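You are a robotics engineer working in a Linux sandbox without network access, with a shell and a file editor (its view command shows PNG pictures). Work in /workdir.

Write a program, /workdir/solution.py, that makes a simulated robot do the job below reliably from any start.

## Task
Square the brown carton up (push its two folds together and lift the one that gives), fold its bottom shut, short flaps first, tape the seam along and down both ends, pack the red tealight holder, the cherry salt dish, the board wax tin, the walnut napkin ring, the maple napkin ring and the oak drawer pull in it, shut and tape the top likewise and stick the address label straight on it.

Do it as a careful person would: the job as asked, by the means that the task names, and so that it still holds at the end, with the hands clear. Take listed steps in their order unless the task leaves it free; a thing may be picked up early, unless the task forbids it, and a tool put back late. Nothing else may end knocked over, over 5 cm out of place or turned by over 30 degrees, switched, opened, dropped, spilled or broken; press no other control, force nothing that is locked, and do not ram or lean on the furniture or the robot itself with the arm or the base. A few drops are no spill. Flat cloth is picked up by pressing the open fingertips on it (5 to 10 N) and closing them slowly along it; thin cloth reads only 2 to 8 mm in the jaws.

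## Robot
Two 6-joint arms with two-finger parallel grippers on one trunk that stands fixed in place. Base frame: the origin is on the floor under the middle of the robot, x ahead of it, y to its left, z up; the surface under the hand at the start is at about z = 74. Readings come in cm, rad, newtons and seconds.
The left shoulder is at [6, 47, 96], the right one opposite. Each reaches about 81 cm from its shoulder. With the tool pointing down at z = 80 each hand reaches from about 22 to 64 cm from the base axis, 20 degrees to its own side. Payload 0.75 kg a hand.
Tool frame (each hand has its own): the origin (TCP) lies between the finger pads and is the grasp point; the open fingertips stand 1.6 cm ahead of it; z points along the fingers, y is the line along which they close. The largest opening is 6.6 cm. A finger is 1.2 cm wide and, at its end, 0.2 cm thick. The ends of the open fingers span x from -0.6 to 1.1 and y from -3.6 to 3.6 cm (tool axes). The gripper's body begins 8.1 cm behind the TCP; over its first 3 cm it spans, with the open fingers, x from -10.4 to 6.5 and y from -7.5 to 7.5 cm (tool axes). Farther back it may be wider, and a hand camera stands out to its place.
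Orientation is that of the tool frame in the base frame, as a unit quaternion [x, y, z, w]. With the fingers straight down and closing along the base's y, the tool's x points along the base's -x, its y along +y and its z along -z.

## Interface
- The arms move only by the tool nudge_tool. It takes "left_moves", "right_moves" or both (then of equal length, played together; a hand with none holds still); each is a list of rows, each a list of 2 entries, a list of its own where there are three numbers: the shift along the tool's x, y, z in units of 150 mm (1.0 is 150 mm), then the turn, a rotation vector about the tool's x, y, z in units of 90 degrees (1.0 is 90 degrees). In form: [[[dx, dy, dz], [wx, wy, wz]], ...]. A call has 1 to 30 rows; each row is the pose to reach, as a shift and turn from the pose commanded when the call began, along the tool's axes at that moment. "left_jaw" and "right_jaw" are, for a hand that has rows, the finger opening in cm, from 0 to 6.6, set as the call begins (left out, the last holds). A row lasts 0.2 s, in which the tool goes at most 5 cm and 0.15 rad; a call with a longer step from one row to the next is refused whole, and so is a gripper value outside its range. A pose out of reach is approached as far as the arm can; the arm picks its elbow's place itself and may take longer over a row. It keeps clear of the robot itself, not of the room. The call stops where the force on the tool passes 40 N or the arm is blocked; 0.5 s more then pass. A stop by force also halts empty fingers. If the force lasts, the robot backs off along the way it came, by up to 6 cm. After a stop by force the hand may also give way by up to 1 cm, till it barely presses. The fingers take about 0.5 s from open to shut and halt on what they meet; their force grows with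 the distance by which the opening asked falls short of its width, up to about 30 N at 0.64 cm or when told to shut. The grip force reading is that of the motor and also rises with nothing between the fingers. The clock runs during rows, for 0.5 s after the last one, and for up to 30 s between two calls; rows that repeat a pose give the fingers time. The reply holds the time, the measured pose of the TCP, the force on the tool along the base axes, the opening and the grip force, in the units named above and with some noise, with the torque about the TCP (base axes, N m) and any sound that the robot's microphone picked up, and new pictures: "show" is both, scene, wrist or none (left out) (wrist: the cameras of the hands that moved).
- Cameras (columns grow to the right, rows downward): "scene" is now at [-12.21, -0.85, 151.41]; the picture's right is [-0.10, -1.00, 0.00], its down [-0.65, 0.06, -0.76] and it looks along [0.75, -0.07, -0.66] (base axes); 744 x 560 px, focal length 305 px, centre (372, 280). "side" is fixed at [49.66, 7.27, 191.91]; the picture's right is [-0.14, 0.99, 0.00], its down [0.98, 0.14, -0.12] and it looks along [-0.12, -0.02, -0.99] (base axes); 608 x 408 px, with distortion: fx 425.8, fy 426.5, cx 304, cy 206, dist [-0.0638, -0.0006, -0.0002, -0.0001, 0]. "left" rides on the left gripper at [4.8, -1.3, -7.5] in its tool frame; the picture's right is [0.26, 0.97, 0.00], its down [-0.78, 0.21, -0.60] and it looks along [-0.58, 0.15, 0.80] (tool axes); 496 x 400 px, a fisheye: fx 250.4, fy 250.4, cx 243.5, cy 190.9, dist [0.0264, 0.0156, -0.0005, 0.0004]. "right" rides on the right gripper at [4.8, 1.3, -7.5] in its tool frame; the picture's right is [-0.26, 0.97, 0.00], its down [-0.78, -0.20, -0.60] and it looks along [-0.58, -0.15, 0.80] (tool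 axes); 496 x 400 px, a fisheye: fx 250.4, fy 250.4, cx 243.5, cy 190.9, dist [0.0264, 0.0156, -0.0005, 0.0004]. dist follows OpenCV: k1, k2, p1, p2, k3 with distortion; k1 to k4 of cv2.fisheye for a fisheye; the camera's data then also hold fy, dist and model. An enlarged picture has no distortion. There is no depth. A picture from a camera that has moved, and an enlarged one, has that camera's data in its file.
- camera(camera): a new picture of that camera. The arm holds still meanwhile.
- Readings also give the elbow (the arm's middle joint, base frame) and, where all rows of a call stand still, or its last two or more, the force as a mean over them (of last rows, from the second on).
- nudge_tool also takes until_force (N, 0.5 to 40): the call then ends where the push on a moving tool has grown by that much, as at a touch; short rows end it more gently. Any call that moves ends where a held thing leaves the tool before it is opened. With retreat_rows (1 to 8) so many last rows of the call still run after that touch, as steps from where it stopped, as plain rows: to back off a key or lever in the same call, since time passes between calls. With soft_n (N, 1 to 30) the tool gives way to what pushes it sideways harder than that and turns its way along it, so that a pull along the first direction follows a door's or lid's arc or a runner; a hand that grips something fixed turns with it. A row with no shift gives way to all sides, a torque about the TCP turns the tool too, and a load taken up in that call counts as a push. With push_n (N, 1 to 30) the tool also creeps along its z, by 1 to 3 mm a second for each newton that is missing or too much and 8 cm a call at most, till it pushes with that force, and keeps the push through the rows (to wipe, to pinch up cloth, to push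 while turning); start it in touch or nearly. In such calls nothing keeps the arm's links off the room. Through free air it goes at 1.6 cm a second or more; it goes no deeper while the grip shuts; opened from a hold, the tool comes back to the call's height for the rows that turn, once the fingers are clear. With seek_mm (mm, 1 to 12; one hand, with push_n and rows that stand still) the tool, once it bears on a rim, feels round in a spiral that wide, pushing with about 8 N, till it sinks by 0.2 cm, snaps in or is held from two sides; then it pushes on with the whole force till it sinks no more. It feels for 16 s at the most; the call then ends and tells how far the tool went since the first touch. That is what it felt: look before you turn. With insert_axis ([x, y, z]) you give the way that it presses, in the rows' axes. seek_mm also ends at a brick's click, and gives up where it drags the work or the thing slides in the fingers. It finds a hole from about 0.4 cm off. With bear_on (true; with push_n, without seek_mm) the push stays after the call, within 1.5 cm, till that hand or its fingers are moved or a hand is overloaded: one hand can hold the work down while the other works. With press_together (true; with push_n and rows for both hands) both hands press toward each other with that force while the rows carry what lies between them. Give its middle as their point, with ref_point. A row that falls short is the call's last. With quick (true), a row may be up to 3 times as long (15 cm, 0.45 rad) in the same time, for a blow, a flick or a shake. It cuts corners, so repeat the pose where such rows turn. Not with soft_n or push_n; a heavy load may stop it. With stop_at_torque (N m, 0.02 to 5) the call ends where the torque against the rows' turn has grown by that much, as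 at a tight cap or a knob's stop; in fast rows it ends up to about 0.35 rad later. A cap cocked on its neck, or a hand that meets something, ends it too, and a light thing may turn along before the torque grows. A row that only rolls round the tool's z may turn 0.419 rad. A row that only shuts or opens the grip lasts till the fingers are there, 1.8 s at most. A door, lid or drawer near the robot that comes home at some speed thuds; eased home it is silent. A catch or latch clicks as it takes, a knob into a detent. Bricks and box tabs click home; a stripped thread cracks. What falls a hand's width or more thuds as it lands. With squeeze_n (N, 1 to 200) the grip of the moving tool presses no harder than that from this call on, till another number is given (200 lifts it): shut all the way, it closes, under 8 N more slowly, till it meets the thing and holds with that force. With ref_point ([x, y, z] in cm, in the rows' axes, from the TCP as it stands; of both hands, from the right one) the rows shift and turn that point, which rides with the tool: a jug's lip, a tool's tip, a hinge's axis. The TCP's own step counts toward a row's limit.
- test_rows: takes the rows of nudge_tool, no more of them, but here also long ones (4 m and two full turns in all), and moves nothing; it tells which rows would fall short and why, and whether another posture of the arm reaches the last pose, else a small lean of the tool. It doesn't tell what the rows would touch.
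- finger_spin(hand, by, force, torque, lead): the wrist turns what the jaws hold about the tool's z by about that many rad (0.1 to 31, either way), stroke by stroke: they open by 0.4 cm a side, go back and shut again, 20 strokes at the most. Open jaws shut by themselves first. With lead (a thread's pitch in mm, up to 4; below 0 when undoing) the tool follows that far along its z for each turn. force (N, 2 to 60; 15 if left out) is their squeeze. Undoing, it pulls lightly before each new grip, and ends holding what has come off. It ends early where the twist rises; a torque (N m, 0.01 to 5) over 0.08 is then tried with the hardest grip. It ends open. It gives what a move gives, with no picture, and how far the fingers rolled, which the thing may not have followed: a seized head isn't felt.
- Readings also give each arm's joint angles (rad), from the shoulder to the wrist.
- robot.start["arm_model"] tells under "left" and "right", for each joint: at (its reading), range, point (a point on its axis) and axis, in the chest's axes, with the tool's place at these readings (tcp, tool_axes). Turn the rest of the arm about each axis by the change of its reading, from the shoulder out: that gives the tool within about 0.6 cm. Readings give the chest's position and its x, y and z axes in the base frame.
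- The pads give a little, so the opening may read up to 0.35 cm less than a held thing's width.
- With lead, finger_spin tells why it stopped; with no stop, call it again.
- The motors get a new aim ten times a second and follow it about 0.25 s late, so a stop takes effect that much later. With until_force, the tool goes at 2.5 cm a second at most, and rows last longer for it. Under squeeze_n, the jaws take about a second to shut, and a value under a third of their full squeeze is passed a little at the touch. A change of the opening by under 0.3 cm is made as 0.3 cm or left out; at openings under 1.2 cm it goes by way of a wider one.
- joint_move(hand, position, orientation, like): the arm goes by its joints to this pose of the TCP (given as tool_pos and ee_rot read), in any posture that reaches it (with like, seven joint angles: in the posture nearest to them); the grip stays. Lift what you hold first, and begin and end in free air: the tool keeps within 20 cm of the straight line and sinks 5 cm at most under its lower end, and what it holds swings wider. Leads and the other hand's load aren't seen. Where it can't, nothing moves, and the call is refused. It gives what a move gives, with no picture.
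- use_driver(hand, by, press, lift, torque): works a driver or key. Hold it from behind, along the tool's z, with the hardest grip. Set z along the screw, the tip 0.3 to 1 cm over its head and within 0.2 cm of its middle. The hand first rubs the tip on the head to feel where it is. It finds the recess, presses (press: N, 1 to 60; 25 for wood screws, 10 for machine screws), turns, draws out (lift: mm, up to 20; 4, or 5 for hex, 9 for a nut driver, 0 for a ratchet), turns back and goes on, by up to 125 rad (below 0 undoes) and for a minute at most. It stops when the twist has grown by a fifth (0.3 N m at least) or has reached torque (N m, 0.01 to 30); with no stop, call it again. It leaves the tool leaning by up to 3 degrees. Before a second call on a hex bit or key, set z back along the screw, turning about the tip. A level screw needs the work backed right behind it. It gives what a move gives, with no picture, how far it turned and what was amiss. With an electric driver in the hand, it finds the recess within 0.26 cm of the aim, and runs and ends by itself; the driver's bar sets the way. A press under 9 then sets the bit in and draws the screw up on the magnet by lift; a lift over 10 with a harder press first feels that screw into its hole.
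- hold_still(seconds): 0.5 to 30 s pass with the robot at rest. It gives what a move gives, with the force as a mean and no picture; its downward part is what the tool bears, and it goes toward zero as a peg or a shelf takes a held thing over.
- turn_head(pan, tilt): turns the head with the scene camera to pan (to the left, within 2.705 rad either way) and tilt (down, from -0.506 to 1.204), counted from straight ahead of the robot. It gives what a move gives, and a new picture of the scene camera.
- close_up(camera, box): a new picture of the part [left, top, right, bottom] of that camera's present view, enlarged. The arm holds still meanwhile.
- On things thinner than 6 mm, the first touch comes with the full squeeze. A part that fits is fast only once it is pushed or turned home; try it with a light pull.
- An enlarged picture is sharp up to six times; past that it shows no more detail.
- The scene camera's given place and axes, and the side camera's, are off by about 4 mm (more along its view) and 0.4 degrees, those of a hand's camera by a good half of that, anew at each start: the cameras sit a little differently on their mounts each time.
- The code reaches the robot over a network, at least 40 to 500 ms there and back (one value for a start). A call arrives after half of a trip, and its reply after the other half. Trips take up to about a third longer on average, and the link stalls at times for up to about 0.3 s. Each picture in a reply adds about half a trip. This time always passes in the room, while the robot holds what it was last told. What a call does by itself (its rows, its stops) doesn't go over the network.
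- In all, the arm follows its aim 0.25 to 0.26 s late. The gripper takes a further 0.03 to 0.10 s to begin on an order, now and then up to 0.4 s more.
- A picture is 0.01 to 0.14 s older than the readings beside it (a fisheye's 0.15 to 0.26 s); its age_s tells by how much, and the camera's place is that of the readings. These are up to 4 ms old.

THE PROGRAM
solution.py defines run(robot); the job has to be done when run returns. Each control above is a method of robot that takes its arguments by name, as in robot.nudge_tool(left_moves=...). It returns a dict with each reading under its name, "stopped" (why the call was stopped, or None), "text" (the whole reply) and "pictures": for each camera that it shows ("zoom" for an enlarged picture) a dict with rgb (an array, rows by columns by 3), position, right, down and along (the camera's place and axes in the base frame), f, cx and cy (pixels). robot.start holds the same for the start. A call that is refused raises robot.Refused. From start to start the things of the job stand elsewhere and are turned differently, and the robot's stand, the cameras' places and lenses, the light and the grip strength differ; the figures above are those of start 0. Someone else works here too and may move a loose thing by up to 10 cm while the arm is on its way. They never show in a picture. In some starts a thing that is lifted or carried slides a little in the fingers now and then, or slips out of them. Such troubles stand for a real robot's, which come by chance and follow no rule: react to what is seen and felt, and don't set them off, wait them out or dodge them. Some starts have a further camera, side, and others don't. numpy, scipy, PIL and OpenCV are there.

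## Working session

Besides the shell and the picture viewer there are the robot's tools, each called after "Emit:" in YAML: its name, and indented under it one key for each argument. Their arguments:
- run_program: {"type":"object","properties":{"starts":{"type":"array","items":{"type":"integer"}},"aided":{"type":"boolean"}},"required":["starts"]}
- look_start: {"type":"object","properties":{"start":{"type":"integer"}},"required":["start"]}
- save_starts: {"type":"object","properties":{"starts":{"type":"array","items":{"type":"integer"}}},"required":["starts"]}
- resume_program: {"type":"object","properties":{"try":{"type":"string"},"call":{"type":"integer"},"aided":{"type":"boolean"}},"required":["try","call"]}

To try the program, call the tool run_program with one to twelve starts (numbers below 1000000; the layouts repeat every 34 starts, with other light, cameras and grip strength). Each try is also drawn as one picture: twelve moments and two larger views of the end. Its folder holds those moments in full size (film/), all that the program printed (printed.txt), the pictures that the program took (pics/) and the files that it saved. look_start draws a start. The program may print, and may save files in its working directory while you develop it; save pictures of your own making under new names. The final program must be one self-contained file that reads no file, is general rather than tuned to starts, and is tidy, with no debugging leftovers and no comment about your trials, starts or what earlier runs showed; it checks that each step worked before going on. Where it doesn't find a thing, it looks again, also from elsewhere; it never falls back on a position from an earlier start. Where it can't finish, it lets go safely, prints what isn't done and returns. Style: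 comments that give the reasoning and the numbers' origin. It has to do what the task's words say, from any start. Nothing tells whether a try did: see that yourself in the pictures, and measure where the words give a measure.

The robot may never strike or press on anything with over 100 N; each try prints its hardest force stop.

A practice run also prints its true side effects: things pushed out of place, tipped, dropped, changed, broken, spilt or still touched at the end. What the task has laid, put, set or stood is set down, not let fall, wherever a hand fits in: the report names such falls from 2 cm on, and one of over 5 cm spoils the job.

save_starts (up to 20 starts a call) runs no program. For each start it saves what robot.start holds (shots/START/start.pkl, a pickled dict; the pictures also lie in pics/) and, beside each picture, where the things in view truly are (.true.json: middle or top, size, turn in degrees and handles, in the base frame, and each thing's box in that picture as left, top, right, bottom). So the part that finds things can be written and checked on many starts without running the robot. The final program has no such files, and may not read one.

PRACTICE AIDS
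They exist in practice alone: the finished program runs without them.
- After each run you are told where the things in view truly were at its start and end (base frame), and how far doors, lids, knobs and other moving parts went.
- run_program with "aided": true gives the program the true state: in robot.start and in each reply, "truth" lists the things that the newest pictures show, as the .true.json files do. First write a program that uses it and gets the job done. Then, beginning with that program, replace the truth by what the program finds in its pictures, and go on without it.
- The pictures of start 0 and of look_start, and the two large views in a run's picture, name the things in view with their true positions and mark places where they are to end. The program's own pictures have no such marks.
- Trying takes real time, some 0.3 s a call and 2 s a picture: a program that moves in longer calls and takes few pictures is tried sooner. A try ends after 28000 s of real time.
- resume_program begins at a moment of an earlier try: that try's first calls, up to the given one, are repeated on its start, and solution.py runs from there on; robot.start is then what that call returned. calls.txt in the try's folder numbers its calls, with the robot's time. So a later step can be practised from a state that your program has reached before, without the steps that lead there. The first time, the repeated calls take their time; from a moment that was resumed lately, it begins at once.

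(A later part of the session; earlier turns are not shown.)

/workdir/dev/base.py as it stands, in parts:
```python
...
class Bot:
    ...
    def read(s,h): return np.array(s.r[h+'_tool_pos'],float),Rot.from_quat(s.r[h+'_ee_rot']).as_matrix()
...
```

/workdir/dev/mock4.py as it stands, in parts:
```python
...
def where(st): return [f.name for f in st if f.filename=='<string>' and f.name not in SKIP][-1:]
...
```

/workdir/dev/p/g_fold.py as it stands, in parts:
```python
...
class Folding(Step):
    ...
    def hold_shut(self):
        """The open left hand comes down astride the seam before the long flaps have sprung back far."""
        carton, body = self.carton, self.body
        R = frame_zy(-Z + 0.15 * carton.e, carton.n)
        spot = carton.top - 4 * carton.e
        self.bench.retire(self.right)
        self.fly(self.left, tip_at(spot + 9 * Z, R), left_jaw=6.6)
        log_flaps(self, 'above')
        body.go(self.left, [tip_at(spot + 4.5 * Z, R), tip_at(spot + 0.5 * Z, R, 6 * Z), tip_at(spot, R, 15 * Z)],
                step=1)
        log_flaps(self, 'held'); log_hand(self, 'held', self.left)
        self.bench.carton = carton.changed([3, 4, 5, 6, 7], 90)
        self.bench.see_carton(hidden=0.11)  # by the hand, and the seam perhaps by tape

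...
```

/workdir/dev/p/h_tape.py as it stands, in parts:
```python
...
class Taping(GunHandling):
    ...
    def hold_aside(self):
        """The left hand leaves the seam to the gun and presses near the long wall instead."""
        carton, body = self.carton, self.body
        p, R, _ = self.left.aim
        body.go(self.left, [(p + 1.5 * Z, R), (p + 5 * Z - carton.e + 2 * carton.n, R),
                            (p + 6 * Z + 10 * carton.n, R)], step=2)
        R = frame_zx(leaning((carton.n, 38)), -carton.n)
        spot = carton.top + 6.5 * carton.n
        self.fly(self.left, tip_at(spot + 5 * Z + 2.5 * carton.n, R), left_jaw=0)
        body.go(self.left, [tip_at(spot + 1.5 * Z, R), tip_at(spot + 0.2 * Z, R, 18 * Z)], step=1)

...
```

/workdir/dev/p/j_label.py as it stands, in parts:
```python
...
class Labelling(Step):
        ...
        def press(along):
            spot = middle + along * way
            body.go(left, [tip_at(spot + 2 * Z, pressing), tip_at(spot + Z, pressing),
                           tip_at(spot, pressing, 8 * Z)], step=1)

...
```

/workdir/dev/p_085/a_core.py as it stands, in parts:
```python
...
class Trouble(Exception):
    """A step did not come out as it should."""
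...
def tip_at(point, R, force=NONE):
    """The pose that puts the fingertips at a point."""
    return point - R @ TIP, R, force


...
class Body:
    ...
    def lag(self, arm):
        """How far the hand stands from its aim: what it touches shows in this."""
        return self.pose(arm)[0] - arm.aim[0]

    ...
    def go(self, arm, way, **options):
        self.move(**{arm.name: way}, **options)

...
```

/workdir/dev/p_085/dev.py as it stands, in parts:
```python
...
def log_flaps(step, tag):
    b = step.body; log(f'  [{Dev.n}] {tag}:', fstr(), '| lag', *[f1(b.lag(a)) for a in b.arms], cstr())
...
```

```bash
cd /workdir; awk '/== over/,0' runs/092_start30/log.txt | cut -c1-170 | grep -vE "^  spot|gripped|lifted" | head -90; grep -h "held: l" runs/08[4-9]_*/log.txt runs/09*/log.txt | sed -E 's/.*lag [^,]+,[^,]+,([^ ]+) .*/\1/' | sort | uniq -c
```

```text
== over at call 197
free place 41.5 -2.0 -32 room 2.2
  [200] nipped: l lag -0.1,-0.1,-0.1 w 0.24 | C 41.7,-2.3,5.7 y-29 t91 w89
  [201] shunted: l lag -0.1,-0.1,-0.2 w 0.24 | C 41.5,-2.0,5.7 y-32 t90 w89
  [205] seen 41.5,-1.7,-31.8,90.0 [ 7 -3 -5  3] fit 0.54 | C 41.8,-1.9,6.1 y-32 t93 w89 t lnan r0 f1 bnan
== shunt at call 205
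  [212] seen 41.9,-1.6,-30.0,90.0 [-50   0 -51   0] fit 0.42 | C 41.5,-1.8,6.1 y-31 t93 w89 t lnan r0 f-55 bnan
  [213] seen 41.9,-1.3,-30.9,90.0 [-50  -1 -45   0] fit 0.49 | C 41.5,-1.8,6.1 y-31 t93 w89 t lnan r0 f-55 bnan
== spread at call 213
  last look red tealight holder 0.90
  [220] red tealight holder: l lag -0.0,-0.2,-0.1 w 5.06 | C 41.4,-1.7,5.7 y-31 t93 w89
  [224] in: l lag -0.1,0.1,0.0 w 5.06 | C 41.4,-1.7,5.7 y-31 t93 w89
     teal(-4.7,3.7,0.7)t3 C 41.4,-1.7,5.7 y-31 t93 w89
== p1 at call 226
  last look cherry salt dish 0.92
  [233] cherry salt dish: l lag -0.1,0.1,-0.0 w 5.5 | C 41.4,-1.7,5.7 y-31 t93 w89
  [237] in: l lag -0.1,0.1,-0.0 w 5.5 | C 41.4,-1.7,5.7 y-31 t93 w89
     teal(-4.7,3.7,0.7)t3 salt(1.2,-2.6,0.4)t10 C 41.4,-1.7,5.7 y-31 t93 w89
== p2 at call 239
  last look board wax tin 0.93
  [246] board wax tin: l lag 0.1,0.2,0.0 w 5.32 | C 41.4,-1.7,5.7 y-31 t93 w89
  [250] in: l lag 0.3,-0.4,2.6 w 5.35 | C 41.4,-1.7,5.7 y-31 t93 w89
     teal(-4.3,3.3,0.8)t3 salt(1.2,-2.6,0.4)t10 wax(-5.9,3.1,4.2)t3 C 41.4,-1.7,5.7 y-31 t93 w89
== p3 at call 252
  last look walnut napkin ring 0.92
  [260] walnut napkin ring: l lag -0.0,0.0,-0.1 w 4.6 | C 41.4,-1.7,5.7 y-31 t93 w89
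  [265] in: l lag -0.2,-0.1,0.2 w 4.6 | C 41.4,-1.7,5.7 y-31 t93 w89
     teal(-4.3,3.3,0.8)t3 salt(1.2,-2.6,0.4)t10 wax(-5.8,3.2,4.2)t3 napk(8.5,3.6,0.8)t3 C 41.4,-1.7,5.7 y-31 t93 w89
== p4 at call 267
  last look maple napkin ring 0.95
  [275] maple napkin ring: l lag -0.0,0.1,-0.0 w 4.6 | C 41.4,-1.7,5.7 y-31 t93 w89
  [280] in: l lag -0.1,-0.0,0.3 w 4.6 | C 41.4,-1.8,5.7 y-31 t93 w89
     teal(-4.3,3.3,0.8)t3 salt(1.2,-2.6,0.4)t10 wax(-5.8,3.2,4.2)t3 napk(8.5,4.1,0.7)t3 napk(8.6,-2.8,1.1)t3 C 41.5,-1.8,5.7 y-31 t93 w89
== p5 at call 282
  last look oak drawer pull 0.88
  [289] oak drawer pull: l lag -0.1,0.2,-0.1 w 3.76 | C 41.5,-1.8,5.7 y-31 t93 w89
  [293] in: l lag -0.0,-0.4,1.1 w 3.76 | C 41.7,-0.8,5.7 y-35 t93 w89
     teal(-4.7,5.2,0.7)t3 salt(1.0,-2.4,0.3)t9 wax(-6.4,1.0,0.1)t57 napk(8.4,4.3,0.7)t3 napk(8.6,-2.6,1.1)t3 draw(-7.7,-4.6,1.2)t3 C 41.8,-0.5,5.7 y-35 t93 w89
== pack at call 295
  gun [ 54.8 -31.6 347.4] [0 0 0]
  [298] seen 42.3,-0.2,-34.3,90.0 [-50   1 -46  -1] fit 0.37 | C 41.9,-0.6,6.1 y-35 t93 w89 t lnan r0 f-54 bnan
  [299] seen 42.4,-0.1,-34.4,90.0 [-50  -3 -46  -1] fit 0.44 | C 41.9,-0.6,6.1 y-35 t93 w89 t lnan r0 f-54 bnan
  [301] seen 42.4,-0.1,-34.4,90.0 [-50   0 -47  -3] fit 0.49 | C 41.9,-0.6,6.1 y-35 t93 w89 t lnan r0 f-54 bnan
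  [304] short -3: t l2 r1 f-54 b-44 | lag -0.2,-0.1,0.2 0.4,-0.4,0.1 C 41.9,-0.6,6.1 y-35 t93 w89
  [305] short 10: t l17 r12 f-54 b-44 | lag -0.1,-0.1,0.1 -0.5,0.5,0.2 C 41.8,-0.4,5.7 y-35 t93 w89
  [306] short 35: t l41 r39 f-54 b-44 | lag -0.3,-0.2,-0.1 -0.4,0.1,-0.4 C 41.8,-0.6,5.7 y-34 t93 w89
  [307] short 65: t l71 r72 f-54 b-44 | lag -0.4,-0.0,-0.2 -0.1,-0.2,-0.3 C 41.8,-0.5,5.7 y-34 t93 w89
  [308] short 90: t l98 r96 fnan bnan | lag -0.2,-0.0,-0.0 -0.2,-0.1,-0.3 C 41.8,-0.5,5.7 y-34 t93 w89
  [309] short 115: t l125 r120 fnan bnan | lag -0.1,-0.0,0.0 -0.2,-0.1,-0.5 C 41.8,-0.5,5.7 y-34 t93 w89
  [310] short 138: t l140 r121 fnan bnan | lag 0.8,-0.5,1.3 -0.5,0.4,-0.3 C 41.7,-0.4,5.7 y-35 t93 w89
  [311] short 149: t l141 r121 fnan bnan | lag 1.4,-0.7,1.8 -1.1,0.9,0.0 C 41.8,-0.2,5.7 y-35 t93 w89
  [314] short free: t l83 r72 f-54 b-44 | lag 0.0,0.1,0.2 0.1,0.1,0.1 C 41.6,-0.1,5.7 y-38 t93 w89
  [315] seen 42.2,0.2,-36.2,90.0 [-50  88 -47  88] fit 0.41 | C 41.6,-0.1,5.7 y-38 t93 w89 t l83 r72 f-54 b-44
  flap 1 down 0.48 up 0.22
  flap 3 down 0.30 up 0.47
RETRY [315] a short flap has stayed up ['g', 'seal', 'shut']
[315] x | l tip=41.6,13.2,99.5 e=0.0,0.1,0.2 F=-1,0,-2 w=0.0 | r tip=43.3,-13.3,99.4 e=0.1,0.1,0.1 F=4,4,0 w=0.0
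C 41.6,-0.1,5.7 y-38 t93 w89 t l83 r72 f-54 b-44
  [319] seen 42.3,0.1,-36.4,90.0 [-50  88 -47   0] fit 0.33 | C 41.8,-0.3,6.1 y-38 t93 w89 t lnan r72 f-54 bnan
  [320] seen 42.4,-0.0,-36.2,90.0 [-50  88 -47   0] fit 0.34 | C 41.8,-0.3,6.1 y-38 t93 w89 t lnan r72 f-54 bnan
  [322] seen 42.4,0.0,-36.2,90.0 [-50  88 -47   0] fit 0.41 | C 41.8,-0.3,6.1 y-38 t93 w89 t lnan r72 f-54 bnan
  gun [ 54.8 -31.7 347.2] [0 0 0]
  [325] seen 42.0,0.1,-35.7,90.0 [-49  81 -40  49] fit 0.53 | C 41.8,-0.3,6.1 y-38 t93 w89 t lnan r72 f-54 bnan
  [328] short -3: t l83 r72 f-54 b-44 | lag -0.1,-0.0,0.1 0.1,-0.0,-0.0 C 41.8,-0.3,6.1 y-38 t93 w89
  [329] short 10: t l83 r72 f-54 b-44 | lag 0.7,0.2,0.3 -2.2,2.2,0.4 C 41.6,-0.1,5.7 y-38 t93 w89
  [330] short 35: t l83 r72 f-54 b-44 | lag 0.6,0.2,-0.0 -1.8,1.4,-0.4 C 41.6,-0.1,5.7 y-38 t93 w89
  [331] short 65: t l83 r74 f-54 b-44 | lag 0.1,0.2,-0.4 -1.0,0.6,-0.7 C 41.6,-0.1,5.7 y-38 t93 w89
  [332] short 90: t l100 r100 fnan bnan | lag -0.0,0.3,-0.3 -0.6,0.1,-0.6 C 41.6,-0.1,5.7 y-38 t93 w89
  [333] short 115: t l127 r120 fnan bnan | lag 0.1,0.2,-0.0 -0.1,-0.3,-0.7 C 41.6,-0.1,5.7 y-38 t93 w89
  [334] short 138: t l141 r120 fnan bnan | lag 1.0,-0.4,1.3 -0.3,0.2,-0.1 C 41.6,-0.0,5.7 y-38 t93 w89
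  [335] short 149: t l141 r121 fnan bnan | lag 1.6,-0.6,1.8 -0.9,0.8,0.2 C 41.5,0.2,5.7 y-38 t93 w89
  [338] short free: t l85 r72 f-54 b-44 | lag -0.0,-0.0,0.2 -0.0,0.2,0.1 C 41.3,0.3,5.7 y-40 t93 w89
  [339] seen 41.7,0.5,-38.4,90.0 [-49  88 -40  88] fit 0.39 | C 41.3,0.3,5.7 y-40 t93 w89 t l85 r72 f-54 b-44
  flap 1 down 0.51 up 0.20
  flap 3 down 0.32 up 0.52
RETRY [339] a short flap has stayed up ['g', 'seal', 'shut']
[339] x | l tip=41.5,13.4,99.5 e=-0.0,-0.0,0.2 F=0,-1,-2 w=0.0 | r tip=42.5,-13.0,99.5 e=-0.0,0.2,0.1 F=3,4,2 w=0.0
C 41.3,0.3,5.7 y-40 t93 w89 t l85 r72 f-54 b-44
  [343] seen 41.9,0.3,-39.2,90.0 [-49  88 -40   0] fit 0.32 | C 41.4,0.3,6.1 y-40 t93 w89 t lnan r72 f-54 bnan
  [344] seen 41.9,0.3,-39.0,90.0 [-49  88 -40   0] fit 0.34 | C 41.4,0.3,6.1 y-40 t93 w89 t lnan r72 f-54 bnan
  [346] seen 42.2,0.3,-39.3,90.0 [-49  88 -40   0] fit 0.39 | C 41.4,0.3,6.1 y-40 t93 w89 t lnan r72 f-54 bnan
  gun [ 54.8 -31.6 347.4] [0 0 0]
  [349] seen 41.7,0.4,-38.7,90.0 [-48  83 -48  49] fit 0.50 | C 41.4,0.3,6.1 y-40 t93 w89 t lnan r72 f-54 bnan
  [352] short -3: t l85 r72 f-54 b-44 | lag -0.0,-0.0,0.1 -0.0,0.1,0.0 C 41.4,0.3,6.1 y-40 t93 w89
  [353] short 10: t l85 r72 f-54 b-44 | lag 0.7,0.0,0.2 -2.2,2.2,0.7 C 41.3,0.3,5.7 y-40 t93 w89
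  [354] short 35: t l85 r72 f-54 b-44 | lag 0.5,0.1,-0.1 -1.8,1.6,-0.4 C 41.3,0.3,5.7 y-40 t93 w89
  [355] short 65: t l85 r73 f-54 b-44 | lag 0.0,0.1,-0.3 -1.0,0.6,-0.7 C 41.3,0.3,5.7 y-40 t93 w89
  [356] short 90: t l100 r100 fnan bnan | lag -0.1,0.3,-0.4 -0.7,0.1,-0.6 C 41.3,0.3,5.7 y-40 t93 w89
  [357] short 115: t l125 r120 fnan bnan | lag 0.0,0.1,-0.0 -0.1,-0.3,-0.4 C 41.3,0.3,5.7 y-40 t93 w89
  [358] short 138: t l141 r120 fnan bnan | lag 0.9,-0.5,1.3 -0.2,0.2,0.1 C 41.2,0.4,5.7 y-41 t93 w89
      1 -0.0
     31 0.0
    108 0.1
      2 0.2
      4 0.4
      1 0.6
      1 0.8
```

```bash
cd /workdir; cat dev/p/i_pack.py; grep -h -A1 "\] in:" runs/092_start22/log.txt runs/092_start26/log.txt | cut -c1-200; grep -h "\] in:" runs/08[4-9]_*/log.txt runs/09*/log.txt | sed -E 's/.*lag [^,]+,[^,]+,([^ ]+) .*/\1/' | sort -n | uniq -c | tr '\n' ' '
```

```text
# ---------------------------------------------------------------------------------------------
# Packing
# ---------------------------------------------------------------------------------------------

class Packing(Step):
    # For each ware: its place along and across the carton, and how far the fingers point toward
    # the far end there. The short flaps have to swing down between the wares and the end walls,
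    # so a ware stands either within 5.5 cm of the middle or against a wall; the tin is low enough.
    SLOTS = {'red tealight holder': (-1, 2.9, 12), 'cherry salt dish': (1.5, -2.9, 16),
             'board wax tin': (-7, 2.9, -20), 'walnut napkin ring': (8.56, 2.9, 27),
             'maple napkin ring': (8.56, -2.9, 27), 'oak drawer pull': (-8.7, -2.9, -27)}
    GRIP = 1.9  # height over a ware's foot at which the pads take it
    ROLL = 18   # the hand leans away from the nearer long wall, or its rail would meet that

    @staticmethod
    def gripping(point, e, along, lean, roll=0):
        """Fingers that close across e. At an end wall, the hand's block is on the other side."""
        R = turn(e, roll) @ turn(left_of(e), -lean) @ frame_zx(-Z, e if along > 3 else -e)
        return point - 0.7 * R[:, 2], R

    def grasp(self, ware, slot):
        """The hand's pose at a ware: with room for it on its way down and up, and little to turn.

        If it has to lean otherwise than at the slot, the ware will be set down tilted by that much.
        """
        bench, (along, _, lean) = self.bench, slot
        options = []
        for yaw, more in itertools.product(np.arange(0, 360, ware.period or 10), (0, -9, 9, 18)):
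            if abs(lean) + more > 32:  # the block would come too near the table
                continue
            yaw += ware.place[2]
            pose = self.gripping(ware.at(self.GRIP * Z), heading(yaw), along, lean + more * np.sign(lean))
            way = [pose] + [self.left.within_reach(raised(pose, by)) for by in (4, 8, 13, 18)]
            hand = swept(way, 6.6)
            room = min(bench.room(hand, [bench.board, ware]), self.carton.distance(hand).min(), 1.2)
            merit = 2 * room + min(self.left.ease(*way), 10) / 2 - 0.06 * abs(more)
            options.append((merit - 0.003 * abs(wrap(yaw - self.carton.yaw)), pose))
        return max(options, key=lambda option: option[0])[1]

    def pick(self, ware, slot):
        """The pose in which the hand has got hold of the ware, or None."""
        body, left = self.body, self.left
        self.fly(left, raised(self.grasp(ware, slot), 15), left_jaw=6.6)
        seen = ware.place
        self.bench.spot_ware(ware)
        pose = self.grasp(ware, slot)
        if np.abs(ware.place - seen)[:2].max() > 1:
            return None
        self.fly(left, raised(pose, 15))
        body.go(left, [raised(pose, 8), raised(pose, 3.7)], step=2.5)
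        # A last look, by the hand's camera: someone may have moved the ware just now.
        edges = Edges(self.bench.hand_view(left, ware.points(), 3))
        fit = ware.traced(edges, ware.place, ((8, 0.4), (3, 0.2), (1, 0.1)))[1]
        log(f'  last look {ware.name} {fit:.2f}')
        if fit > 0.3:
            body.go(left, pose, step=1, until_force=20)
            body.jaws(left, 0, rows=6, squeeze_n=20)
            log_hand(self, ware.name, left)
            if self.holds(ware):
                return pose
            body.jaws(left, 6.6)
        body.go(left, raised(pose, 15), step=2)
        return None

    def holds(self, ware):
        """The pads give, so the opening reads up to 0.35 cm less than the ware's width."""
        return abs(self.body.opening(self.left) + 0.2 - np.ptp(ware.solid[:, 0])) < 0.5

    def put(self, ware, slot):
        """Sets the ware down in the carton, and returns the hand's way out."""
        body, left, carton = self.body, self.left, self.carton
        along, across, lean = slot
        width, middle = body.opening(left), level(carton.centre) + TABLE * Z
        # The ware comes down on its lower rim, onto the short flaps or the long ones between them.
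        height = CARD * (2 if abs(along) > 1 else 1.5) + self.GRIP + 0.45 * width * np.sin(rad(self.ROLL)) + 0.1
        pose = self.gripping(middle + along * carton.e + across * carton.n + height * Z, carton.e,
                             along, lean, self.ROLL * np.sign(across))
        short = pose[0] - np.sign(along) * (abs(along) > 8) * carton.e, pose[1]  # 1 cm off the end wall
        above = self.gripping(middle + 0.6 * along * carton.e + 0.5 * across * carton.n + 22 * Z,
                              carton.e, along, lean / 2, -8)
        self.fly(left, above)
        body.go(left, [raised(short, 9), raised(short, 2)], step=2)
        body.go(left, [raised(short, 0.5), raised(pose, 0.3), pose], step=0.7)
        log_hand(self, 'in', left)
        if not self.holds(ware):
            raise Halted(f'the {ware.name} is no longer in the fingers')
        body.jaws(left, min(6.6, width + 0.8))
        return [raised(pose, 2), raised(short, 4), raised(short, 9), above]

    def pack(self, ware):
        body, left, slot = self.body, self.left, self.SLOTS[ware.name]
        if ware not in self.bench.goods:  # an earlier attempt has got it in
            return
        pose = next(filter(None, (self.pick(ware, slot) for _ in range(6))), None)
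        if pose is None:
            raise Trouble(f"the {ware.name} couldn't be picked up")
        try:
            body.go(left, raised(pose, 18.5), step=3)
            way_out = self.put(ware, slot)
        except Halted:
            self.put_back(ware, pose)
            raise
        self.bench.goods.remove(ware)
        body.go(left, way_out, step=2)
        log_goods(self)

    def put_back(self, ware, pose):
        """After a stop the ware goes back to where it stood, unless it has slipped out."""
        body, left = self.body, self.left
        p, R = left.aim[:2]
        if self.holds(ware):
            with suppress(Halted):
                body.go(left, (vec(*p[:2], pose[0][2] + 18.5), R), step=1.5)
                self.fly(left, raised(pose, 18.5))
                body.go(left, [raised(pose, 3), raised(pose, 0.3)], step=1.5)
            body.jaws(left, 6.6)
        elif np.all(np.abs(self.carton.axes[:2] @ (p - self.carton.centre)) < (LENGTH / 2, WIDTH / 2)):
            self.bench.goods.remove(ware)  # it fell into the carton
        else:
            ware.place = vec(*p[:2], 0)
  [230] in: l lag -0.1,0.2,-0.1 w 5.11 | C 39.2,-3.1,5.2 y-30 t90 w90
     teal(-1.0,3.4,0.4)t4 C 39.2,-3.1,5.2 y-30 t90 w90
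--
  [243] in: l lag -0.2,-0.3,0.6 w 5.35 | C 39.2,-3.1,5.2 y-30 t90 w90
     teal(-0.8,4.7,0.4)t4 salt(0.9,-3.5,0.2)t5 C 39.2,-3.1,5.2 y-30 t90 w90
--
  [256] in: l lag 0.0,-0.1,0.5 w 5.33 | C 39.2,-3.1,5.2 y-30 t90 w90
     teal(-0.8,4.7,0.4)t4 salt(0.9,-3.5,0.2)t5 wax(-7.2,3.4,0.7)t0 C 39.2,-3.1,5.2 y-30 t90 w90
--
  [270] in: l lag 0.1,0.1,0.1 w 4.51 | C 39.2,-3.1,5.2 y-30 t90 w90
     teal(-0.8,4.7,0.4)t4 salt(0.9,-3.5,0.2)t5 wax(-7.2,3.4,0.7)t0 napk(8.4,3.5,0.7)t0 C 39.2,-3.1,5.2 y-30 t90 w90
--
  [285] in: l lag -0.0,-0.1,0.2 w 4.54 | C 39.2,-3.1,5.2 y-30 t90 w90
     teal(-0.8,4.7,0.4)t4 salt(0.9,-3.5,0.2)t5 wax(-7.2,3.4,0.7)t0 napk(8.4,3.5,0.7)t0 napk(8.7,-3.3,0.7)t0 C 39.2,-3.1,5.2 y-30 t90 w90
--
  [299] in: l lag 0.0,0.2,-0.3 w 3.86 | C 39.2,-3.1,5.2 y-30 t90 w90
     teal(-0.8,4.7,0.4)t4 salt(0.9,-3.5,0.2)t5 wax(-7.3,3.7,0.7)t0 napk(8.4,3.5,0.7)t0 napk(8.7,-3.3,0.7)t0 draw(-8.9,-3.2,0.7)t0 C 39.2,-3.1,5.2 y-30 t90 w90
--
  [439] in: l lag -0.1,-0.0,0.3 w 5.12 | C 40.4,-2.2,5.7 y-31 t93 w90
     teal(-0.5,3.5,0.3)t8 C 40.3,-2.2,5.7 y-31 t93 w90
--
  [452] in: l lag 0.1,-0.5,1.0 w 5.42 | C 40.3,-2.2,5.7 y-31 t93 w90
     teal(-1.0,4.1,0.3)t6 salt(2.0,-3.4,0.4)t12 C 40.4,-2.2,5.7 y-31 t93 w90
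--
  [465] in: l lag -0.2,0.1,0.1 w 5.34 | C 40.3,-2.2,5.7 y-31 t93 w90
     teal(-0.9,4.1,0.3)t6 salt(2.0,-3.3,0.4)t12 wax(-6.9,3.5,0.7)t3 C 40.3,-2.2,5.7 y-31 t93 w90
--
  [480] in: l lag 0.1,0.0,0.2 w 4.51 | C 40.3,-2.2,5.7 y-31 t93 w90
     teal(-0.9,4.1,0.3)t6 salt(1.9,-3.4,0.4)t11 wax(-6.9,3.5,0.7)t3 napk(8.4,4.0,0.8)t3 C 40.3,-2.2,5.7 y-31 t93 w90
--
  [495] in: l lag -0.1,-0.2,0.4 w 4.5 | C 40.5,-2.3,5.7 y-31 t93 w90
     teal(-1.0,4.0,0.3)t6 salt(1.9,-3.4,0.4)t11 wax(-7.0,3.5,0.7)t3 napk(8.3,4.0,0.8)t3 napk(8.6,-2.7,1.1)t3 C 40.5,-2.3,5.7 y-31 t93 w90
--
  [508] in: l lag 0.2,0.1,0.6 w 3.86 | C 40.5,-2.3,5.7 y-31 t93 w90
     teal(-1.0,4.0,0.3)t6 salt(1.9,-3.4,0.4)t11 wax(-7.0,3.5,0.7)t3 napk(8.3,4.0,0.8)t3 napk(8.6,-2.7,1.1)t3 draw(-8.3,-3.0,1.2)t3 C 40.5,-2.3,5.7 y-31 t93 w90
      1 -0.4       4 -0.3       8 -0.2      20 -0.1      16 -0.0      25 0.0      50 0.1      41 0.2      21 0.3       3 0.4       8 0.5       8 0.6      13 0.7       4 0.8       2 0.9       2 1.0       1 1.1       1 2.6 
```

```bash
cd /workdir; for d in runs/08[5-9]_* runs/09*; do l=$(grep -E "^     teal" $d/log.txt | tail -1); [ -n "$l" ] && echo "$(basename $d | sed 's/start//') $(echo $l | sed -E 's/ C .*//; s/[a-z]{3,4}\(/(/g')"; done
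```

```text
087_15 (-1.4,4.9,0.4)t5 (1.4,-3.3,0.2)t5 (-6.8,3.3,0.7)t0 (8.6,3.4,0.7)t0 (8.7,-3.3,0.7)t0 (-8.8,-3.4,0.7)t0
087_16 (-1.0,3.5,0.4)t4 (1.3,-4.1,0.2)t5 (-7.0,3.5,0.7)t0 (8.7,3.6,0.7)t0 (8.7,-3.1,0.7)t0 (-8.8,-3.4,0.7)t0
087_18 (-0.5,4.9,0.3)t4 (1.1,-3.8,0.2)t5 (-7.5,3.4,0.7)t0 (8.7,3.5,0.7)t0 (8.6,-3.2,0.7)t0 (-8.8,-3.4,0.7)t0
087_20 (-0.6,3.8,0.3)t5 (1.4,-4.4,0.3)t6 (-7.0,3.4,0.7)t1 (8.7,3.3,0.7)t1 (8.7,-3.5,0.8)t1 (-8.9,-3.3,0.8)t1
087_23 (-0.9,4.7,0.4)t4 (1.1,-4.6,0.2)t5 (-7.2,3.5,0.7)t0 (8.6,3.6,0.7)t0 (8.7,-3.1,0.7)t0 (-8.8,-3.1,0.7)t0
087_26 (-1.0,4.7,0.4)t4 (1.4,-4.1,0.2)t6 (-7.2,3.6,0.7)t0 (8.7,3.5,0.7)t0 (8.6,-3.3,0.7)t0 (-8.7,-3.1,0.7)t0
087_28 (-1.0,4.8,0.4)t4 (1.3,-4.3,0.2)t5 (-7.4,3.4,0.7)t0 (8.5,3.5,0.7)t0 (8.4,-3.3,0.7)t0 (-8.8,-3.5,0.7)t0
087_29 (-1.1,4.1,0.4)t4 (1.2,-4.0,0.3)t5 (-6.9,3.4,0.7)t0 (8.4,3.4,0.7)t0 (8.5,-3.3,0.7)t0 (-8.9,-3.3,0.7)t0
087_3 (-0.1,5.1,0.3)t0 (0.9,-3.7,0.2)t5 (-7.2,3.4,0.7)t0 (8.6,3.5,0.7)t0 (8.5,-3.5,0.7)t0 (-8.9,-3.3,0.7)t0
087_31 (-0.9,4.5,0.4)t4 (1.0,-4.3,0.2)t5 (-7.0,3.4,0.7)t0 (8.6,4.3,0.7)t0 (8.6,-3.1,0.7)t0 (-8.9,-3.4,0.7)t0
087_33 (-1.3,3.5,0.4)t5 (1.3,-4.0,0.2)t5 (-6.8,3.4,0.7)t0 (8.6,3.7,0.7)t0 (8.6,-3.3,0.7)t0 (-8.6,-3.3,0.7)t0
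091_0 (-0.4,5.2,0.3)t0 (1.4,-4.0,0.2)t6 (-7.2,3.6,0.7)t0 (8.8,3.6,0.7)t0 (8.7,-3.1,0.7)t0 (-8.8,-3.4,0.7)t0
091_11 (-0.9,4.3,0.4)t4 (1.1,-4.0,0.2)t5 (-7.0,3.3,0.7)t0 (8.4,3.5,0.7)t0 (8.6,-3.3,0.7)t0 (-8.6,-3.4,0.7)t0
091_14 (-1.2,4.0,0.4)t5 (1.3,-4.6,0.2)t5 (-7.2,3.3,0.7)t0 (8.5,3.4,0.7)t0 (8.6,-3.3,0.7)t0 (-8.8,-3.4,0.7)t0
091_15 (-1.1,4.7,0.4)t4 (1.4,-3.7,0.2)t5 (-7.2,3.3,0.7)t0 (8.6,3.5,0.7)t0 (8.4,-3.2,0.7)t0 (-8.7,-3.4,0.7)t0
091_19 (-0.6,5.0,0.4)t4 (1.2,-3.9,0.2)t5 (-7.1,3.8,0.7)t0 (8.6,3.3,0.7)t0 (8.5,-3.6,0.7)t0 (-9.0,-3.1,0.7)t0
091_2 (-0.8,3.9,0.4)t4 (1.0,-4.4,0.2)t5 (-7.2,3.8,0.7)t0 (8.7,3.5,0.7)t0 (8.5,-3.3,0.7)t0 (-8.9,-3.2,0.7)t0
091_20 (-0.5,4.9,0.4)t4 (1.1,-3.7,0.2)t5 (-6.9,3.5,0.7)t0 (8.7,3.4,0.7)t0 (8.7,-3.2,0.7)t0 (-9.0,-3.3,0.7)t0
091_25 (-0.7,4.7,0.4)t4 (1.2,-3.8,0.3)t5 (-7.2,3.4,0.7)t0 (8.7,3.7,0.7)t0 (8.4,-3.3,0.7)t0 (-8.8,-3.4,0.7)t0
091_27 (-0.6,5.4,0.3)t0 (1.2,-3.2,0.2)t5 (-6.9,3.4,0.7)t0 (8.5,3.8,0.7)t0 (8.5,-3.2,0.7)t0 (-8.6,-3.3,0.7)t0
091_6 (-0.9,4.7,0.4)t4 (0.7,-4.6,0.3)t0 (-7.3,3.6,0.7)t0 (8.5,3.4,0.7)t0 (8.1,-3.4,0.7)t0 (-8.8,-3.4,0.7)t0
091_8 (-0.8,4.6,0.4)t4 (1.3,-4.3,0.3)t5 (-7.1,3.4,0.7)t0 (8.6,3.5,0.7)t0 (8.6,-3.4,0.7)t0 (-8.8,-3.4,0.7)t0
092_1 (-1.1,4.5,0.4)t4 (1.0,-3.9,0.3)t5 (-7.1,3.4,0.7)t0 (8.7,3.5,0.7)t0 (8.7,-3.4,0.7)t0 (-8.9,-3.2,0.7)t0
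092_10 (-1.1,3.9,0.4)t4 (1.4,-4.2,0.2)t6 (-7.3,3.3,0.7)t0 (8.5,3.4,0.7)t0 (8.7,-3.4,0.7)t0 (-9.0,-3.5,0.7)t0
092_12 (-0.8,5.0,0.4)t4 (1.1,-3.4,0.3)t5 (-7.2,3.5,0.7)t0 (8.5,3.7,0.7)t0 (8.8,-3.2,0.7)t0 (-8.7,-3.3,0.7)t0
092_17 (-0.9,4.7,0.4)t4 (1.2,-4.3,0.3)t5 (-7.2,3.3,0.7)t0 (8.5,3.5,0.7)t0 (8.5,-3.2,0.7)t0 (-8.8,-3.6,0.7)t0
092_21 (-0.3,5.1,0.4)t4 (1.1,-3.8,0.3)t5 (-7.2,3.5,0.7)t0 (8.8,3.4,0.7)t0 (8.6,-3.3,0.7)t0 (-8.6,-3.2,0.7)t0
092_22 (-0.8,4.7,0.4)t4 (0.9,-3.5,0.2)t5 (-7.3,3.7,0.7)t0 (8.4,3.5,0.7)t0 (8.7,-3.3,0.7)t0 (-8.9,-3.2,0.7)t0
092_26 (-1.0,4.0,0.3)t6 (1.9,-3.4,0.4)t11 (-7.0,3.5,0.7)t3 (8.3,4.0,0.8)t3 (8.6,-2.7,1.1)t3 (-8.3,-3.0,1.2)t3
092_29 (-0.7,4.9,0.4)t4 (0.8,-4.3,0.4)t0 (-7.0,3.4,0.7)t0 (8.4,3.7,0.7)t0 (8.8,-3.2,0.7)t0 (-8.7,-3.3,0.7)t0
092_30 (-4.7,5.2,0.7)t3 (1.0,-2.4,0.3)t9 (-6.4,1.0,0.1)t57 (8.4,4.3,0.7)t3 (8.6,-2.6,1.1)t3 (-7.7,-4.6,1.2)t3
092_5 (-0.9,4.7,0.4)t4 (1.1,-4.4,0.2)t5 (-7.0,3.5,0.7)t0 (8.5,3.5,0.7)t0 (8.6,-3.3,0.7)t0 (-8.5,-3.4,0.7)t0
092_7 (-1.1,4.1,0.4)t4 (1.0,-4.3,0.2)t5 (-7.3,3.5,0.7)t0 (8.5,3.6,0.7)t0 (8.6,-3.2,0.7)t0 (-8.8,-3.2,0.7)t0
092_9 (-0.9,3.8,0.4)t4 (1.4,-3.9,0.2)t5 (-7.0,3.4,0.7)t0 (8.6,3.5,0.7)t0 (8.5,-3.2,0.7)t0 (-8.3,-3.2,0.7)t0grep: runs/086_start13/log.txt: No such file or directory
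```

```bash
cd /workdir; grep -B1 -E "held: l lag [^,]+,[^,]+,0\.[26] " runs/08[4-9]_*/log.txt runs/09*/log.txt | cut -c1-170; sed -n 1,60p dev/p/e_square.py
```

```text
runs/087_start15/log.txt-  [395] held: t l90 r90 f90 b90 | lag -0.0,0.0,0.2 0.0,-0.0,0.1 C 36.9,0.6,5.2 y-30 t90 w90
runs/087_start15/log.txt:  [395] held: l lag -0.0,0.0,0.2 w 6.45 | C 36.9,0.6,5.2 y-30 t90 w90
--
runs/087_start20/log.txt-  [492] held: t l90 r90 f90 b88 | lag -0.1,0.3,0.2 -0.1,0.0,-0.0 C 35.6,-0.8,5.2 y-28 t90 w90
runs/087_start20/log.txt:  [492] held: l lag -0.1,0.3,0.2 w 6.59 | C 35.6,-0.8,5.2 y-28 t90 w90
--
runs/092_start26/log.txt-  [546] held: t l90 r90 f90 b88 | lag 0.0,-0.1,0.6 -0.2,-0.1,0.0 C 40.4,-2.3,5.7 y-31 t92 w90
runs/092_start26/log.txt:  [546] held: l lag 0.0,-0.1,0.6 w 6.48 | C 40.4,-2.3,5.7 y-31 t92 w90


# ---------------------------------------------------------------------------------------------
# What all steps of the job share
# ---------------------------------------------------------------------------------------------

def poke(arm, point, force=NONE):
    """Fingertips at a point, as upright as the arm's reach of 60 cm to the wrist allows."""
    outward = level(point - arm.shoulder)
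    lean = deg(np.arcsin(np.clip((np.linalg.norm(outward) - 55) / 21.6, 0.1, 0.6)))
    return tip_at(point, frame_zx(leaning((-unit(outward), lean)), -outward), force)


def raised(pose, by):
    return pose[0] + by * Z, pose[1]


class Step:
    def __init__(self, bench):
        self.bench, self.body = bench, bench.body
        self.left, self.right = self.body.arms

    @property
    def carton(self):
        return self.bench.carton

    def hands(self, poses, **options):
        """Moves both hands through a list of (left pose, right pose)."""
        self.body.move(*map(list, zip(*poses)), **options)

    def reach(self, poses, **options):
        """Takes both hands to poses through free air; the wrists keep their bends."""
        self.body.move(*(self.body.arc(arm, pose, arm.q[4]) for arm, pose in zip(self.body.arms, poses)),
                       step=4.8, twist=0.14, **options)

    def fly(self, arm, pose, bend=1, **options):
        """Takes one hand to a pose through free air."""
        self.body.go(arm, self.body.arc(arm, pose, bend), step=4.8, twist=0.14, **options)

    def rise(self, by, *arms):
        self.body.move(**{arm.name: raised(arm.aim, by) for arm in arms or self.body.arms}, step=2)


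# ---------------------------------------------------------------------------------------------
# Squaring the carton up
# ---------------------------------------------------------------------------------------------

CORNER = vec(0.84, 0, 1.6)  # the corner of the shut fingertips on their steeper side


def chisel(point, way, tilt, force=NONE):
    """Shut fingers that lean back from a push along a way, their leading corner at a point."""
    R = frame_zx(leaning((-way, tilt)), way)
    return point - R @ CORNER, R, force


class Squaring(Step):
    # The flat carton opens only if it is pushed close to its creases. The left one is 0.3 cm over
    # the table, and so is the corner of a 1 cm wide fingertip that stands on it at this tilt.
    TILT = 17
```

```bash
cd /workdir/dev/p; python3 - <<'E'
import re
def sub(f,a,b):
    s=open(f).read(); assert s.count(a)==1,(f,a,s.count(a)); open(f,'w').write(s.replace(a,b))
sub('e_square.py','''    def rise(self, by, *arms):''','''    def press(self, arm, way):
        """Goes down to a pose with a force, and lets all of that force come through.

        A joint that has hardly turned on the way may have its friction on the wrong side.
        """
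        self.body.go(arm, way, step=1)
        torques = arm.torques(arm.q, arm.aim[2])[1]
        arm.slack = np.where(np.abs(torques) > 1, -np.sign(torques), arm.slack)
        self.body.go(arm, arm.aim)

    def rise(self, by, *arms):''')
sub('g_fold.py','''        body.go(self.left, [tip_at(spot + 4.5 * Z, R), tip_at(spot + 0.5 * Z, R, 6 * Z), tip_at(spot, R, 15 * Z)],
                step=1)
''','''        self.press(self.left, [tip_at(spot + 4.5 * Z, R), tip_at(spot + 0.5 * Z, R, 6 * Z), tip_at(spot, R, 15 * Z)])
        if body.lag(self.left)[2] > 0.25:  # the tape would fix the flaps as they stand
            log_flaps(self, 'harder')
            self.press(self.left, tip_at(spot, R, 23 * Z))
        if body.lag(self.left)[2] > 0.7:
            raise Trouble("the long flaps can't be pressed flat")
''')
sub('h_tape.py','''        body.go(self.left, [tip_at(spot + 1.5 * Z, R), tip_at(spot + 0.2 * Z, R, 18 * Z)], step=1)''',
'''        self.press(self.left, [tip_at(spot + 1.5 * Z, R), tip_at(spot + 0.2 * Z, R, 18 * Z)])''')
E
./mk [a-w]_*.py dev.py x2.py; cd ..; OMP_NUM_THREADS=1 python3 mock4.py 26 30 0 2>&1 | cut -c1-250 | tail -8
```

```text
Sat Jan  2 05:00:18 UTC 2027
26 [40, -4, -36, 40, -2, -26, 40, -2, -32] gun[[0, 0, 0]] lab[-25.0, 30.0] over.quarter_t lim=2.2; pack.pack lim=0.9; pack.put lim=0.8
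30 [42, -4, -36, 42, -2, -28, 42, -2, -32] gun[[0, 0, 0]] lab[-15.0, 30.0] tape1.lift_gun gun=1.0; tape1.lay_gun_ gun=1.0; over.quarter_t lim=1.0; pack.pack lim=0.8; pack.put lim=0.6; tape2.lift_gun gun=1.0; tape2.lay_stri tau=-0.8; tape2.lay_gun_ gu
0 [36, -2, -34, 38, -1, -22, 36, 0, -30] gun[[0, 0, 0]] lab[-15.0, 30.0] 
```

Emit:
run_program:
  starts: [26,30,60,64,56,35,36,37,38,47,53,66]
  aided: true

```text
start 26: the program ran to its end; ended at 954 s after 412 calls; force stops 0; side effects: none; picture: runs/093_start26/film.png
truly, at the start (base frame, cm): brown carton middle [47.0, 4.2, 74.2], turned -84.0 degrees; red tealight holder middle [51.6, 27.1, 76.9], turned 100.0 degrees; brown carton inside top [42.5, 3.7, 82.3], turned -84.0 degrees; cherry salt dish middle [67.2, 38.7, 76.7], turned 100.0 degrees; board wax tin middle [50.1, 35.8, 76.3], turned 100.0 degrees; walnut napkin ring middle [68.7, 30.0, 76.7], turned 100.0 degrees; maple napkin ring middle [58.7, 37.2, 76.7], turned 100.0 degrees; oak drawer pull middle [60.1, 28.6, 76.9], turned 100.0 degrees; address label middle [55.6, -47.8, 81.5], turned -76.0 degrees; order board middle [59.4, 32.9, 74.6], turned 100.0 degrees; brown carton back bottom flap middle [39.7, -12.7, 75.1], turned to 0.0 degrees (shut 90.0, open 0.0); brown carton front bottom flap middle [37.9, 3.2, 74.2], turned to 0.0 degrees (shut 90.0, open 0.0); brown carton left bottom flap middle [38.0, 6.2, 74.8], turned to 0.0 degrees (shut 90.0, open 0.0); brown carton left wall middle [46.6, 7.2, 74.8], turned to 2.0 degrees (shut 90.0, open 0.0); brown carton back wall middle [48.8, -11.7, 75.1], turned to 178.0 degrees (shut 90.0, open 0.0); brown carton left top flap middle [55.3, 8.2, 74.8], turned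 to 0.0 degrees (shut 90.0, open 0.0)
truly, at the end (base frame, cm): brown carton middle [35.7, -10.9, 79.2], turned 147.0 degrees; red tealight holder middle [42.0, 0.5, 76.2], turned 60.0 degrees; brown carton inside top [40.2, -4.0, 74.8], turned 147.0 degrees; cherry salt dish middle [38.2, -8.3, 75.8], turned 111.0 degrees; board wax tin middle [36.6, 2.7, 75.9], turned 101.0 degrees; walnut napkin ring middle [49.7, -5.3, 76.2], turned 69.0 degrees; maple napkin ring middle [46.0, -11.0, 76.2], turned 101.0 degrees; oak drawer pull middle [30.9, -2.0, 76.5], turned -168.0 degrees; address label middle [38.2, -7.5, 84.5], turned 57.0 degrees; red tape gun middle [51.8, -28.1, 76.9], turned -8.0 degrees; label feeder middle [58.8, -47.0, 77.7], turned -76.0 degrees; brown carton front top flap middle [37.9, -7.4, 84.3], turned to 90.2 degrees (shut 90.0, open 0.0)
truly, parts that move: brown carton back bottom flap turns from 90 (shut) to 0 (open) degrees: 0 at the start, -5.2 to 90.3 on the way, 90 at the end; brown carton front bottom flap turns from 90 (shut) to 0 (open) degrees: 0 at the start, -2.8 to 90.3 on the way, 90 at the end; brown carton left bottom flap turns from 90 (shut) to 0 (open) degrees: 0 at the start, 0 to 150.8 on the way, 89.7 at the end; brown carton left wall turns from 90 (shut) to 0 (open) degrees: 2 at the start, 2 to 135 on the way, 90.4 at the end; brown carton back wall turns from 90 (shut) to 0 (open) degrees: 178 at the start, 45 to 178 on the way, 89.6 at the end; brown carton left top flap turns from 90 (shut) to 0 (open) degrees: 0 at the start, 0 to 141.1 on the way, 89.9 at the end; brown carton front top flap turns from 90 (shut) to 0 (open) degrees: 0 at the start, -85.5 to 90.3 on the way, 90.2 at the end; brown carton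 right bottom flap turns from 90 (shut) to 0 (open) degrees: -0 at the start, -0 to 144.2 on the way, 89.7 at the end
The carton is packed, taped and labelled.

start 30: the program ran to its end; ended at 927 s after 421 calls; force stops 0; side effects: none; picture: runs/093_start30/film.png
truly, at the start (base frame, cm): brown carton middle [48.2, 3.4, 74.2], turned -97.0 degrees; red tealight holder middle [65.7, 28.9, 76.9], turned -152.0 degrees; brown carton inside top [43.8, 3.9, 82.3], turned -97.0 degrees; cherry salt dish middle [49.8, 40.3, 76.7], turned -152.0 degrees; board wax tin middle [57.9, 24.9, 76.3], turned -152.0 degrees; walnut napkin ring middle [57.6, 44.3, 76.7], turned -152.0 degrees; maple napkin ring middle [53.9, 32.6, 76.7], turned -152.0 degrees; oak drawer pull middle [61.6, 36.6, 76.9], turned -152.0 degrees; address label middle [63.9, -50.0, 81.5], turned -99.0 degrees; brown carton back bottom flap middle [37.2, -11.3, 75.1], turned to 0.0 degrees (shut 90.0, open 0.0); brown carton back wall middle [46.2, -12.5, 75.1], turned to 178.0 degrees (shut 90.0, open 0.0); brown carton front bottom flap middle [39.2, 4.5, 74.2], turned to 0.0 degrees (shut 90.0, open 0.0); brown carton left bottom flap middle [39.9, 7.5, 74.8], turned to 0.0 degrees (shut 90.0, open 0.0); order board middle [57.8, 34.6, 74.6], turned -152.0 degrees; brown carton left wall middle [48.6, 6.4, 74.8], turned to 2.0 degrees (shut 90.0, open 0.0); brown carton back top flap middle [55.3, -13.6, 75.1], turned to 0.0 degrees (shut 90.0, open 0.0)
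truly, at the end (base frame, cm): brown carton middle [35.3, -9.8, 79.2], turned 148.0 degrees; red tealight holder middle [41.0, 1.6, 76.3], turned -115.0 degrees; brown carton inside top [39.6, -2.8, 74.8], turned 148.0 degrees; cherry salt dish middle [38.4, -6.9, 76.0], turned -154.0 degrees; board wax tin middle [35.8, 3.6, 75.9], turned -66.0 degrees; walnut napkin ring middle [48.9, -4.5, 76.2], turned -158.0 degrees; maple napkin ring middle [45.3, -10.3, 76.2], turned -156.0 degrees; oak drawer pull middle [30.5, -0.8, 76.5], turned -73.0 degrees; address label middle [37.4, -6.0, 84.6], turned 58.0 degrees; red tape gun middle [50.7, -34.1, 76.9], turned -3.0 degrees; brown carton front top flap middle [37.5, -6.3, 84.3], turned to 90.2 degrees (shut 90.0, open 0.0)
truly, parts that move: brown carton back bottom flap turns from 90 (shut) to 0 (open) degrees: 0 at the start, -6.9 to 90.4 on the way, 90 at the end; brown carton back wall turns from 90 (shut) to 0 (open) degrees: 178 at the start, 45 to 178 on the way, 89.6 at the end; brown carton front bottom flap turns from 90 (shut) to 0 (open) degrees: 0 at the start, -3.4 to 90.5 on the way, 90 at the end; brown carton left bottom flap turns from 90 (shut) to 0 (open) degrees: 0 at the start, 0 to 149.4 on the way, 89.7 at the end; brown carton left wall turns from 90 (shut) to 0 (open) degrees: 2 at the start, 2 to 135 on the way, 90.4 at the end; brown carton back top flap turns from 90 (shut) to 0 (open) degrees: 0 at the start, -86.5 to 90.3 on the way, 90.2 at the end; brown carton left top flap turns from 90 (shut) to 0 (open) degrees: 0 at the start, 0 to 140.5 on the way, 89.9 at the end; brown carton front top flap turns from 90 (shut) to 0 (open) degrees: 0 at the start, -86.4 to 90.3 on the way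, 90.2 at the end
The carton is packed, taped and labelled.

start 60: the program ran to its end; ended at 1141 s after 477 calls; force stops 0; side effects: none; picture: runs/093_start60/film.png
truly, at the start (base frame, cm): brown carton middle [47.0, 4.2, 74.2], turned -84.0 degrees; red tealight holder middle [51.6, 27.1, 76.9], turned 100.0 degrees; brown carton inside top [42.5, 3.7, 82.3], turned -84.0 degrees; cherry salt dish middle [67.2, 38.7, 76.7], turned 100.0 degrees; board wax tin middle [50.1, 35.8, 76.3], turned 100.0 degrees; walnut napkin ring middle [68.7, 30.0, 76.7], turned 100.0 degrees; maple napkin ring middle [58.7, 37.2, 76.7], turned 100.0 degrees; oak drawer pull middle [60.1, 28.6, 76.9], turned 100.0 degrees; address label middle [55.6, -47.8, 81.5], turned -76.0 degrees; brown carton front bottom flap middle [37.9, 3.2, 74.2], turned to 0.0 degrees (shut 90.0, open 0.0); brown carton left bottom flap middle [38.0, 6.2, 74.8], turned to 0.0 degrees (shut 90.0, open 0.0); order board middle [59.4, 32.9, 74.6], turned 100.0 degrees; brown carton back bottom flap middle [39.7, -12.7, 75.1], turned to 0.0 degrees (shut 90.0, open 0.0); brown carton left wall middle [46.6, 7.2, 74.8], turned to 2.0 degrees (shut 90.0, open 0.0); brown carton back wall middle [48.8, -11.7, 75.1], turned to 178.0 degrees (shut 90.0, open 0.0); brown carton left top flap middle [55.3, 8.2, 74.8], turned to 0.0 degrees (shut 90.0, open 0.0)
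truly, at the end (base frame, cm): brown carton middle [35.2, -9.5, 79.2], turned 149.0 degrees; red tealight holder middle [41.0, 1.9, 76.2], turned 63.0 degrees; brown carton inside top [39.4, -2.5, 74.8], turned 149.0 degrees; cherry salt dish middle [38.0, -6.7, 76.0], turned 104.0 degrees; board wax tin middle [35.4, 3.8, 75.9], turned 98.0 degrees; walnut napkin ring middle [48.8, -3.7, 76.2], turned 100.0 degrees; maple napkin ring middle [45.2, -9.7, 76.2], turned 99.0 degrees; oak drawer pull middle [30.1, -0.7, 76.5], turned -172.0 degrees; address label middle [37.0, -6.0, 84.5], turned 59.0 degrees; red tape gun middle [51.8, -28.8, 76.9], turned -8.0 degrees; label feeder middle [58.8, -47.0, 77.7], turned -76.0 degrees; brown carton front top flap middle [37.3, -6.0, 84.3], turned to 90.2 degrees (shut 90.0, open 0.0)
truly, parts that move: brown carton front bottom flap turns from 90 (shut) to 0 (open) degrees: 0 at the start, -3.1 to 90.3 on the way, 90 at the end; brown carton left bottom flap turns from 90 (shut) to 0 (open) degrees: 0 at the start, 0 to 148.7 on the way, 89.7 at the end; brown carton back bottom flap turns from 90 (shut) to 0 (open) degrees: 0 at the start, -6.7 to 90.4 on the way, 90 at the end; brown carton left wall turns from 90 (shut) to 0 (open) degrees: 2 at the start, 2 to 135 on the way, 89.6 at the end; brown carton back wall turns from 90 (shut) to 0 (open) degrees: 178 at the start, 45 to 178 on the way, 90.4 at the end; brown carton left top flap turns from 90 (shut) to 0 (open) degrees: 0 at the start, 0 to 140.9 on the way, 89.9 at the end; brown carton front top flap turns from 90 (shut) to 0 (open) degrees: 0 at the start, -85.3 to 90.3 on the way, 90.2 at the end; brown carton right bottom flap turns from 90 (shut)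 to 0 (open) degrees: -0 at the start, -0 to 152.2 on the way, 89.7 at the end
Trouble with shutting and taping its bottom: the tape gun doesn't sit right in the fingers.
The carton is packed, taped and labelled.

start 64: the program ran to its end; ended at 936 s after 410 calls; force stops 0; side effects: none; picture: runs/093_start64/film.png
truly, at the start (base frame, cm): red tealight holder middle [65.7, 28.9, 76.9], turned -152.0 degrees; brown carton inside top [43.8, 3.9, 82.3], turned -97.0 degrees; cherry salt dish middle [49.8, 40.3, 76.7], turned -152.0 degrees; board wax tin middle [57.9, 24.9, 76.3], turned -152.0 degrees; walnut napkin ring middle [57.6, 44.3, 76.7], turned -152.0 degrees; maple napkin ring middle [53.9, 32.6, 76.7], turned -152.0 degrees; oak drawer pull middle [61.6, 36.6, 76.9], turned -152.0 degrees; address label middle [63.9, -50.0, 81.5], turned -99.0 degrees; brown carton back bottom flap middle [37.2, -11.3, 75.1], turned to 0.0 degrees (shut 90.0, open 0.0); brown carton back wall middle [46.2, -12.5, 75.1], turned to 178.0 degrees (shut 90.0, open 0.0); brown carton front bottom flap middle [39.2, 4.5, 74.2], turned to 0.0 degrees (shut 90.0, open 0.0); brown carton left bottom flap middle [39.9, 7.5, 74.8], turned to 0.0 degrees (shut 90.0, open 0.0); brown carton left wall middle [48.6, 6.4, 74.8], turned to 2.0 degrees (shut 90.0, open 0.0); brown carton back top flap middle [55.3, -13.6, 75.1], turned to 0.0 degrees (shut 90.0, open 0.0); brown carton front top flap middle [57.3, 2.2, 74.2], turned to 0.0 degrees (shut 90.0, open 0.0); brown carton left top flap middle [57.3, 5.3, 74.8], turned to 0.0 degrees (shut 90.0, open 0.0)
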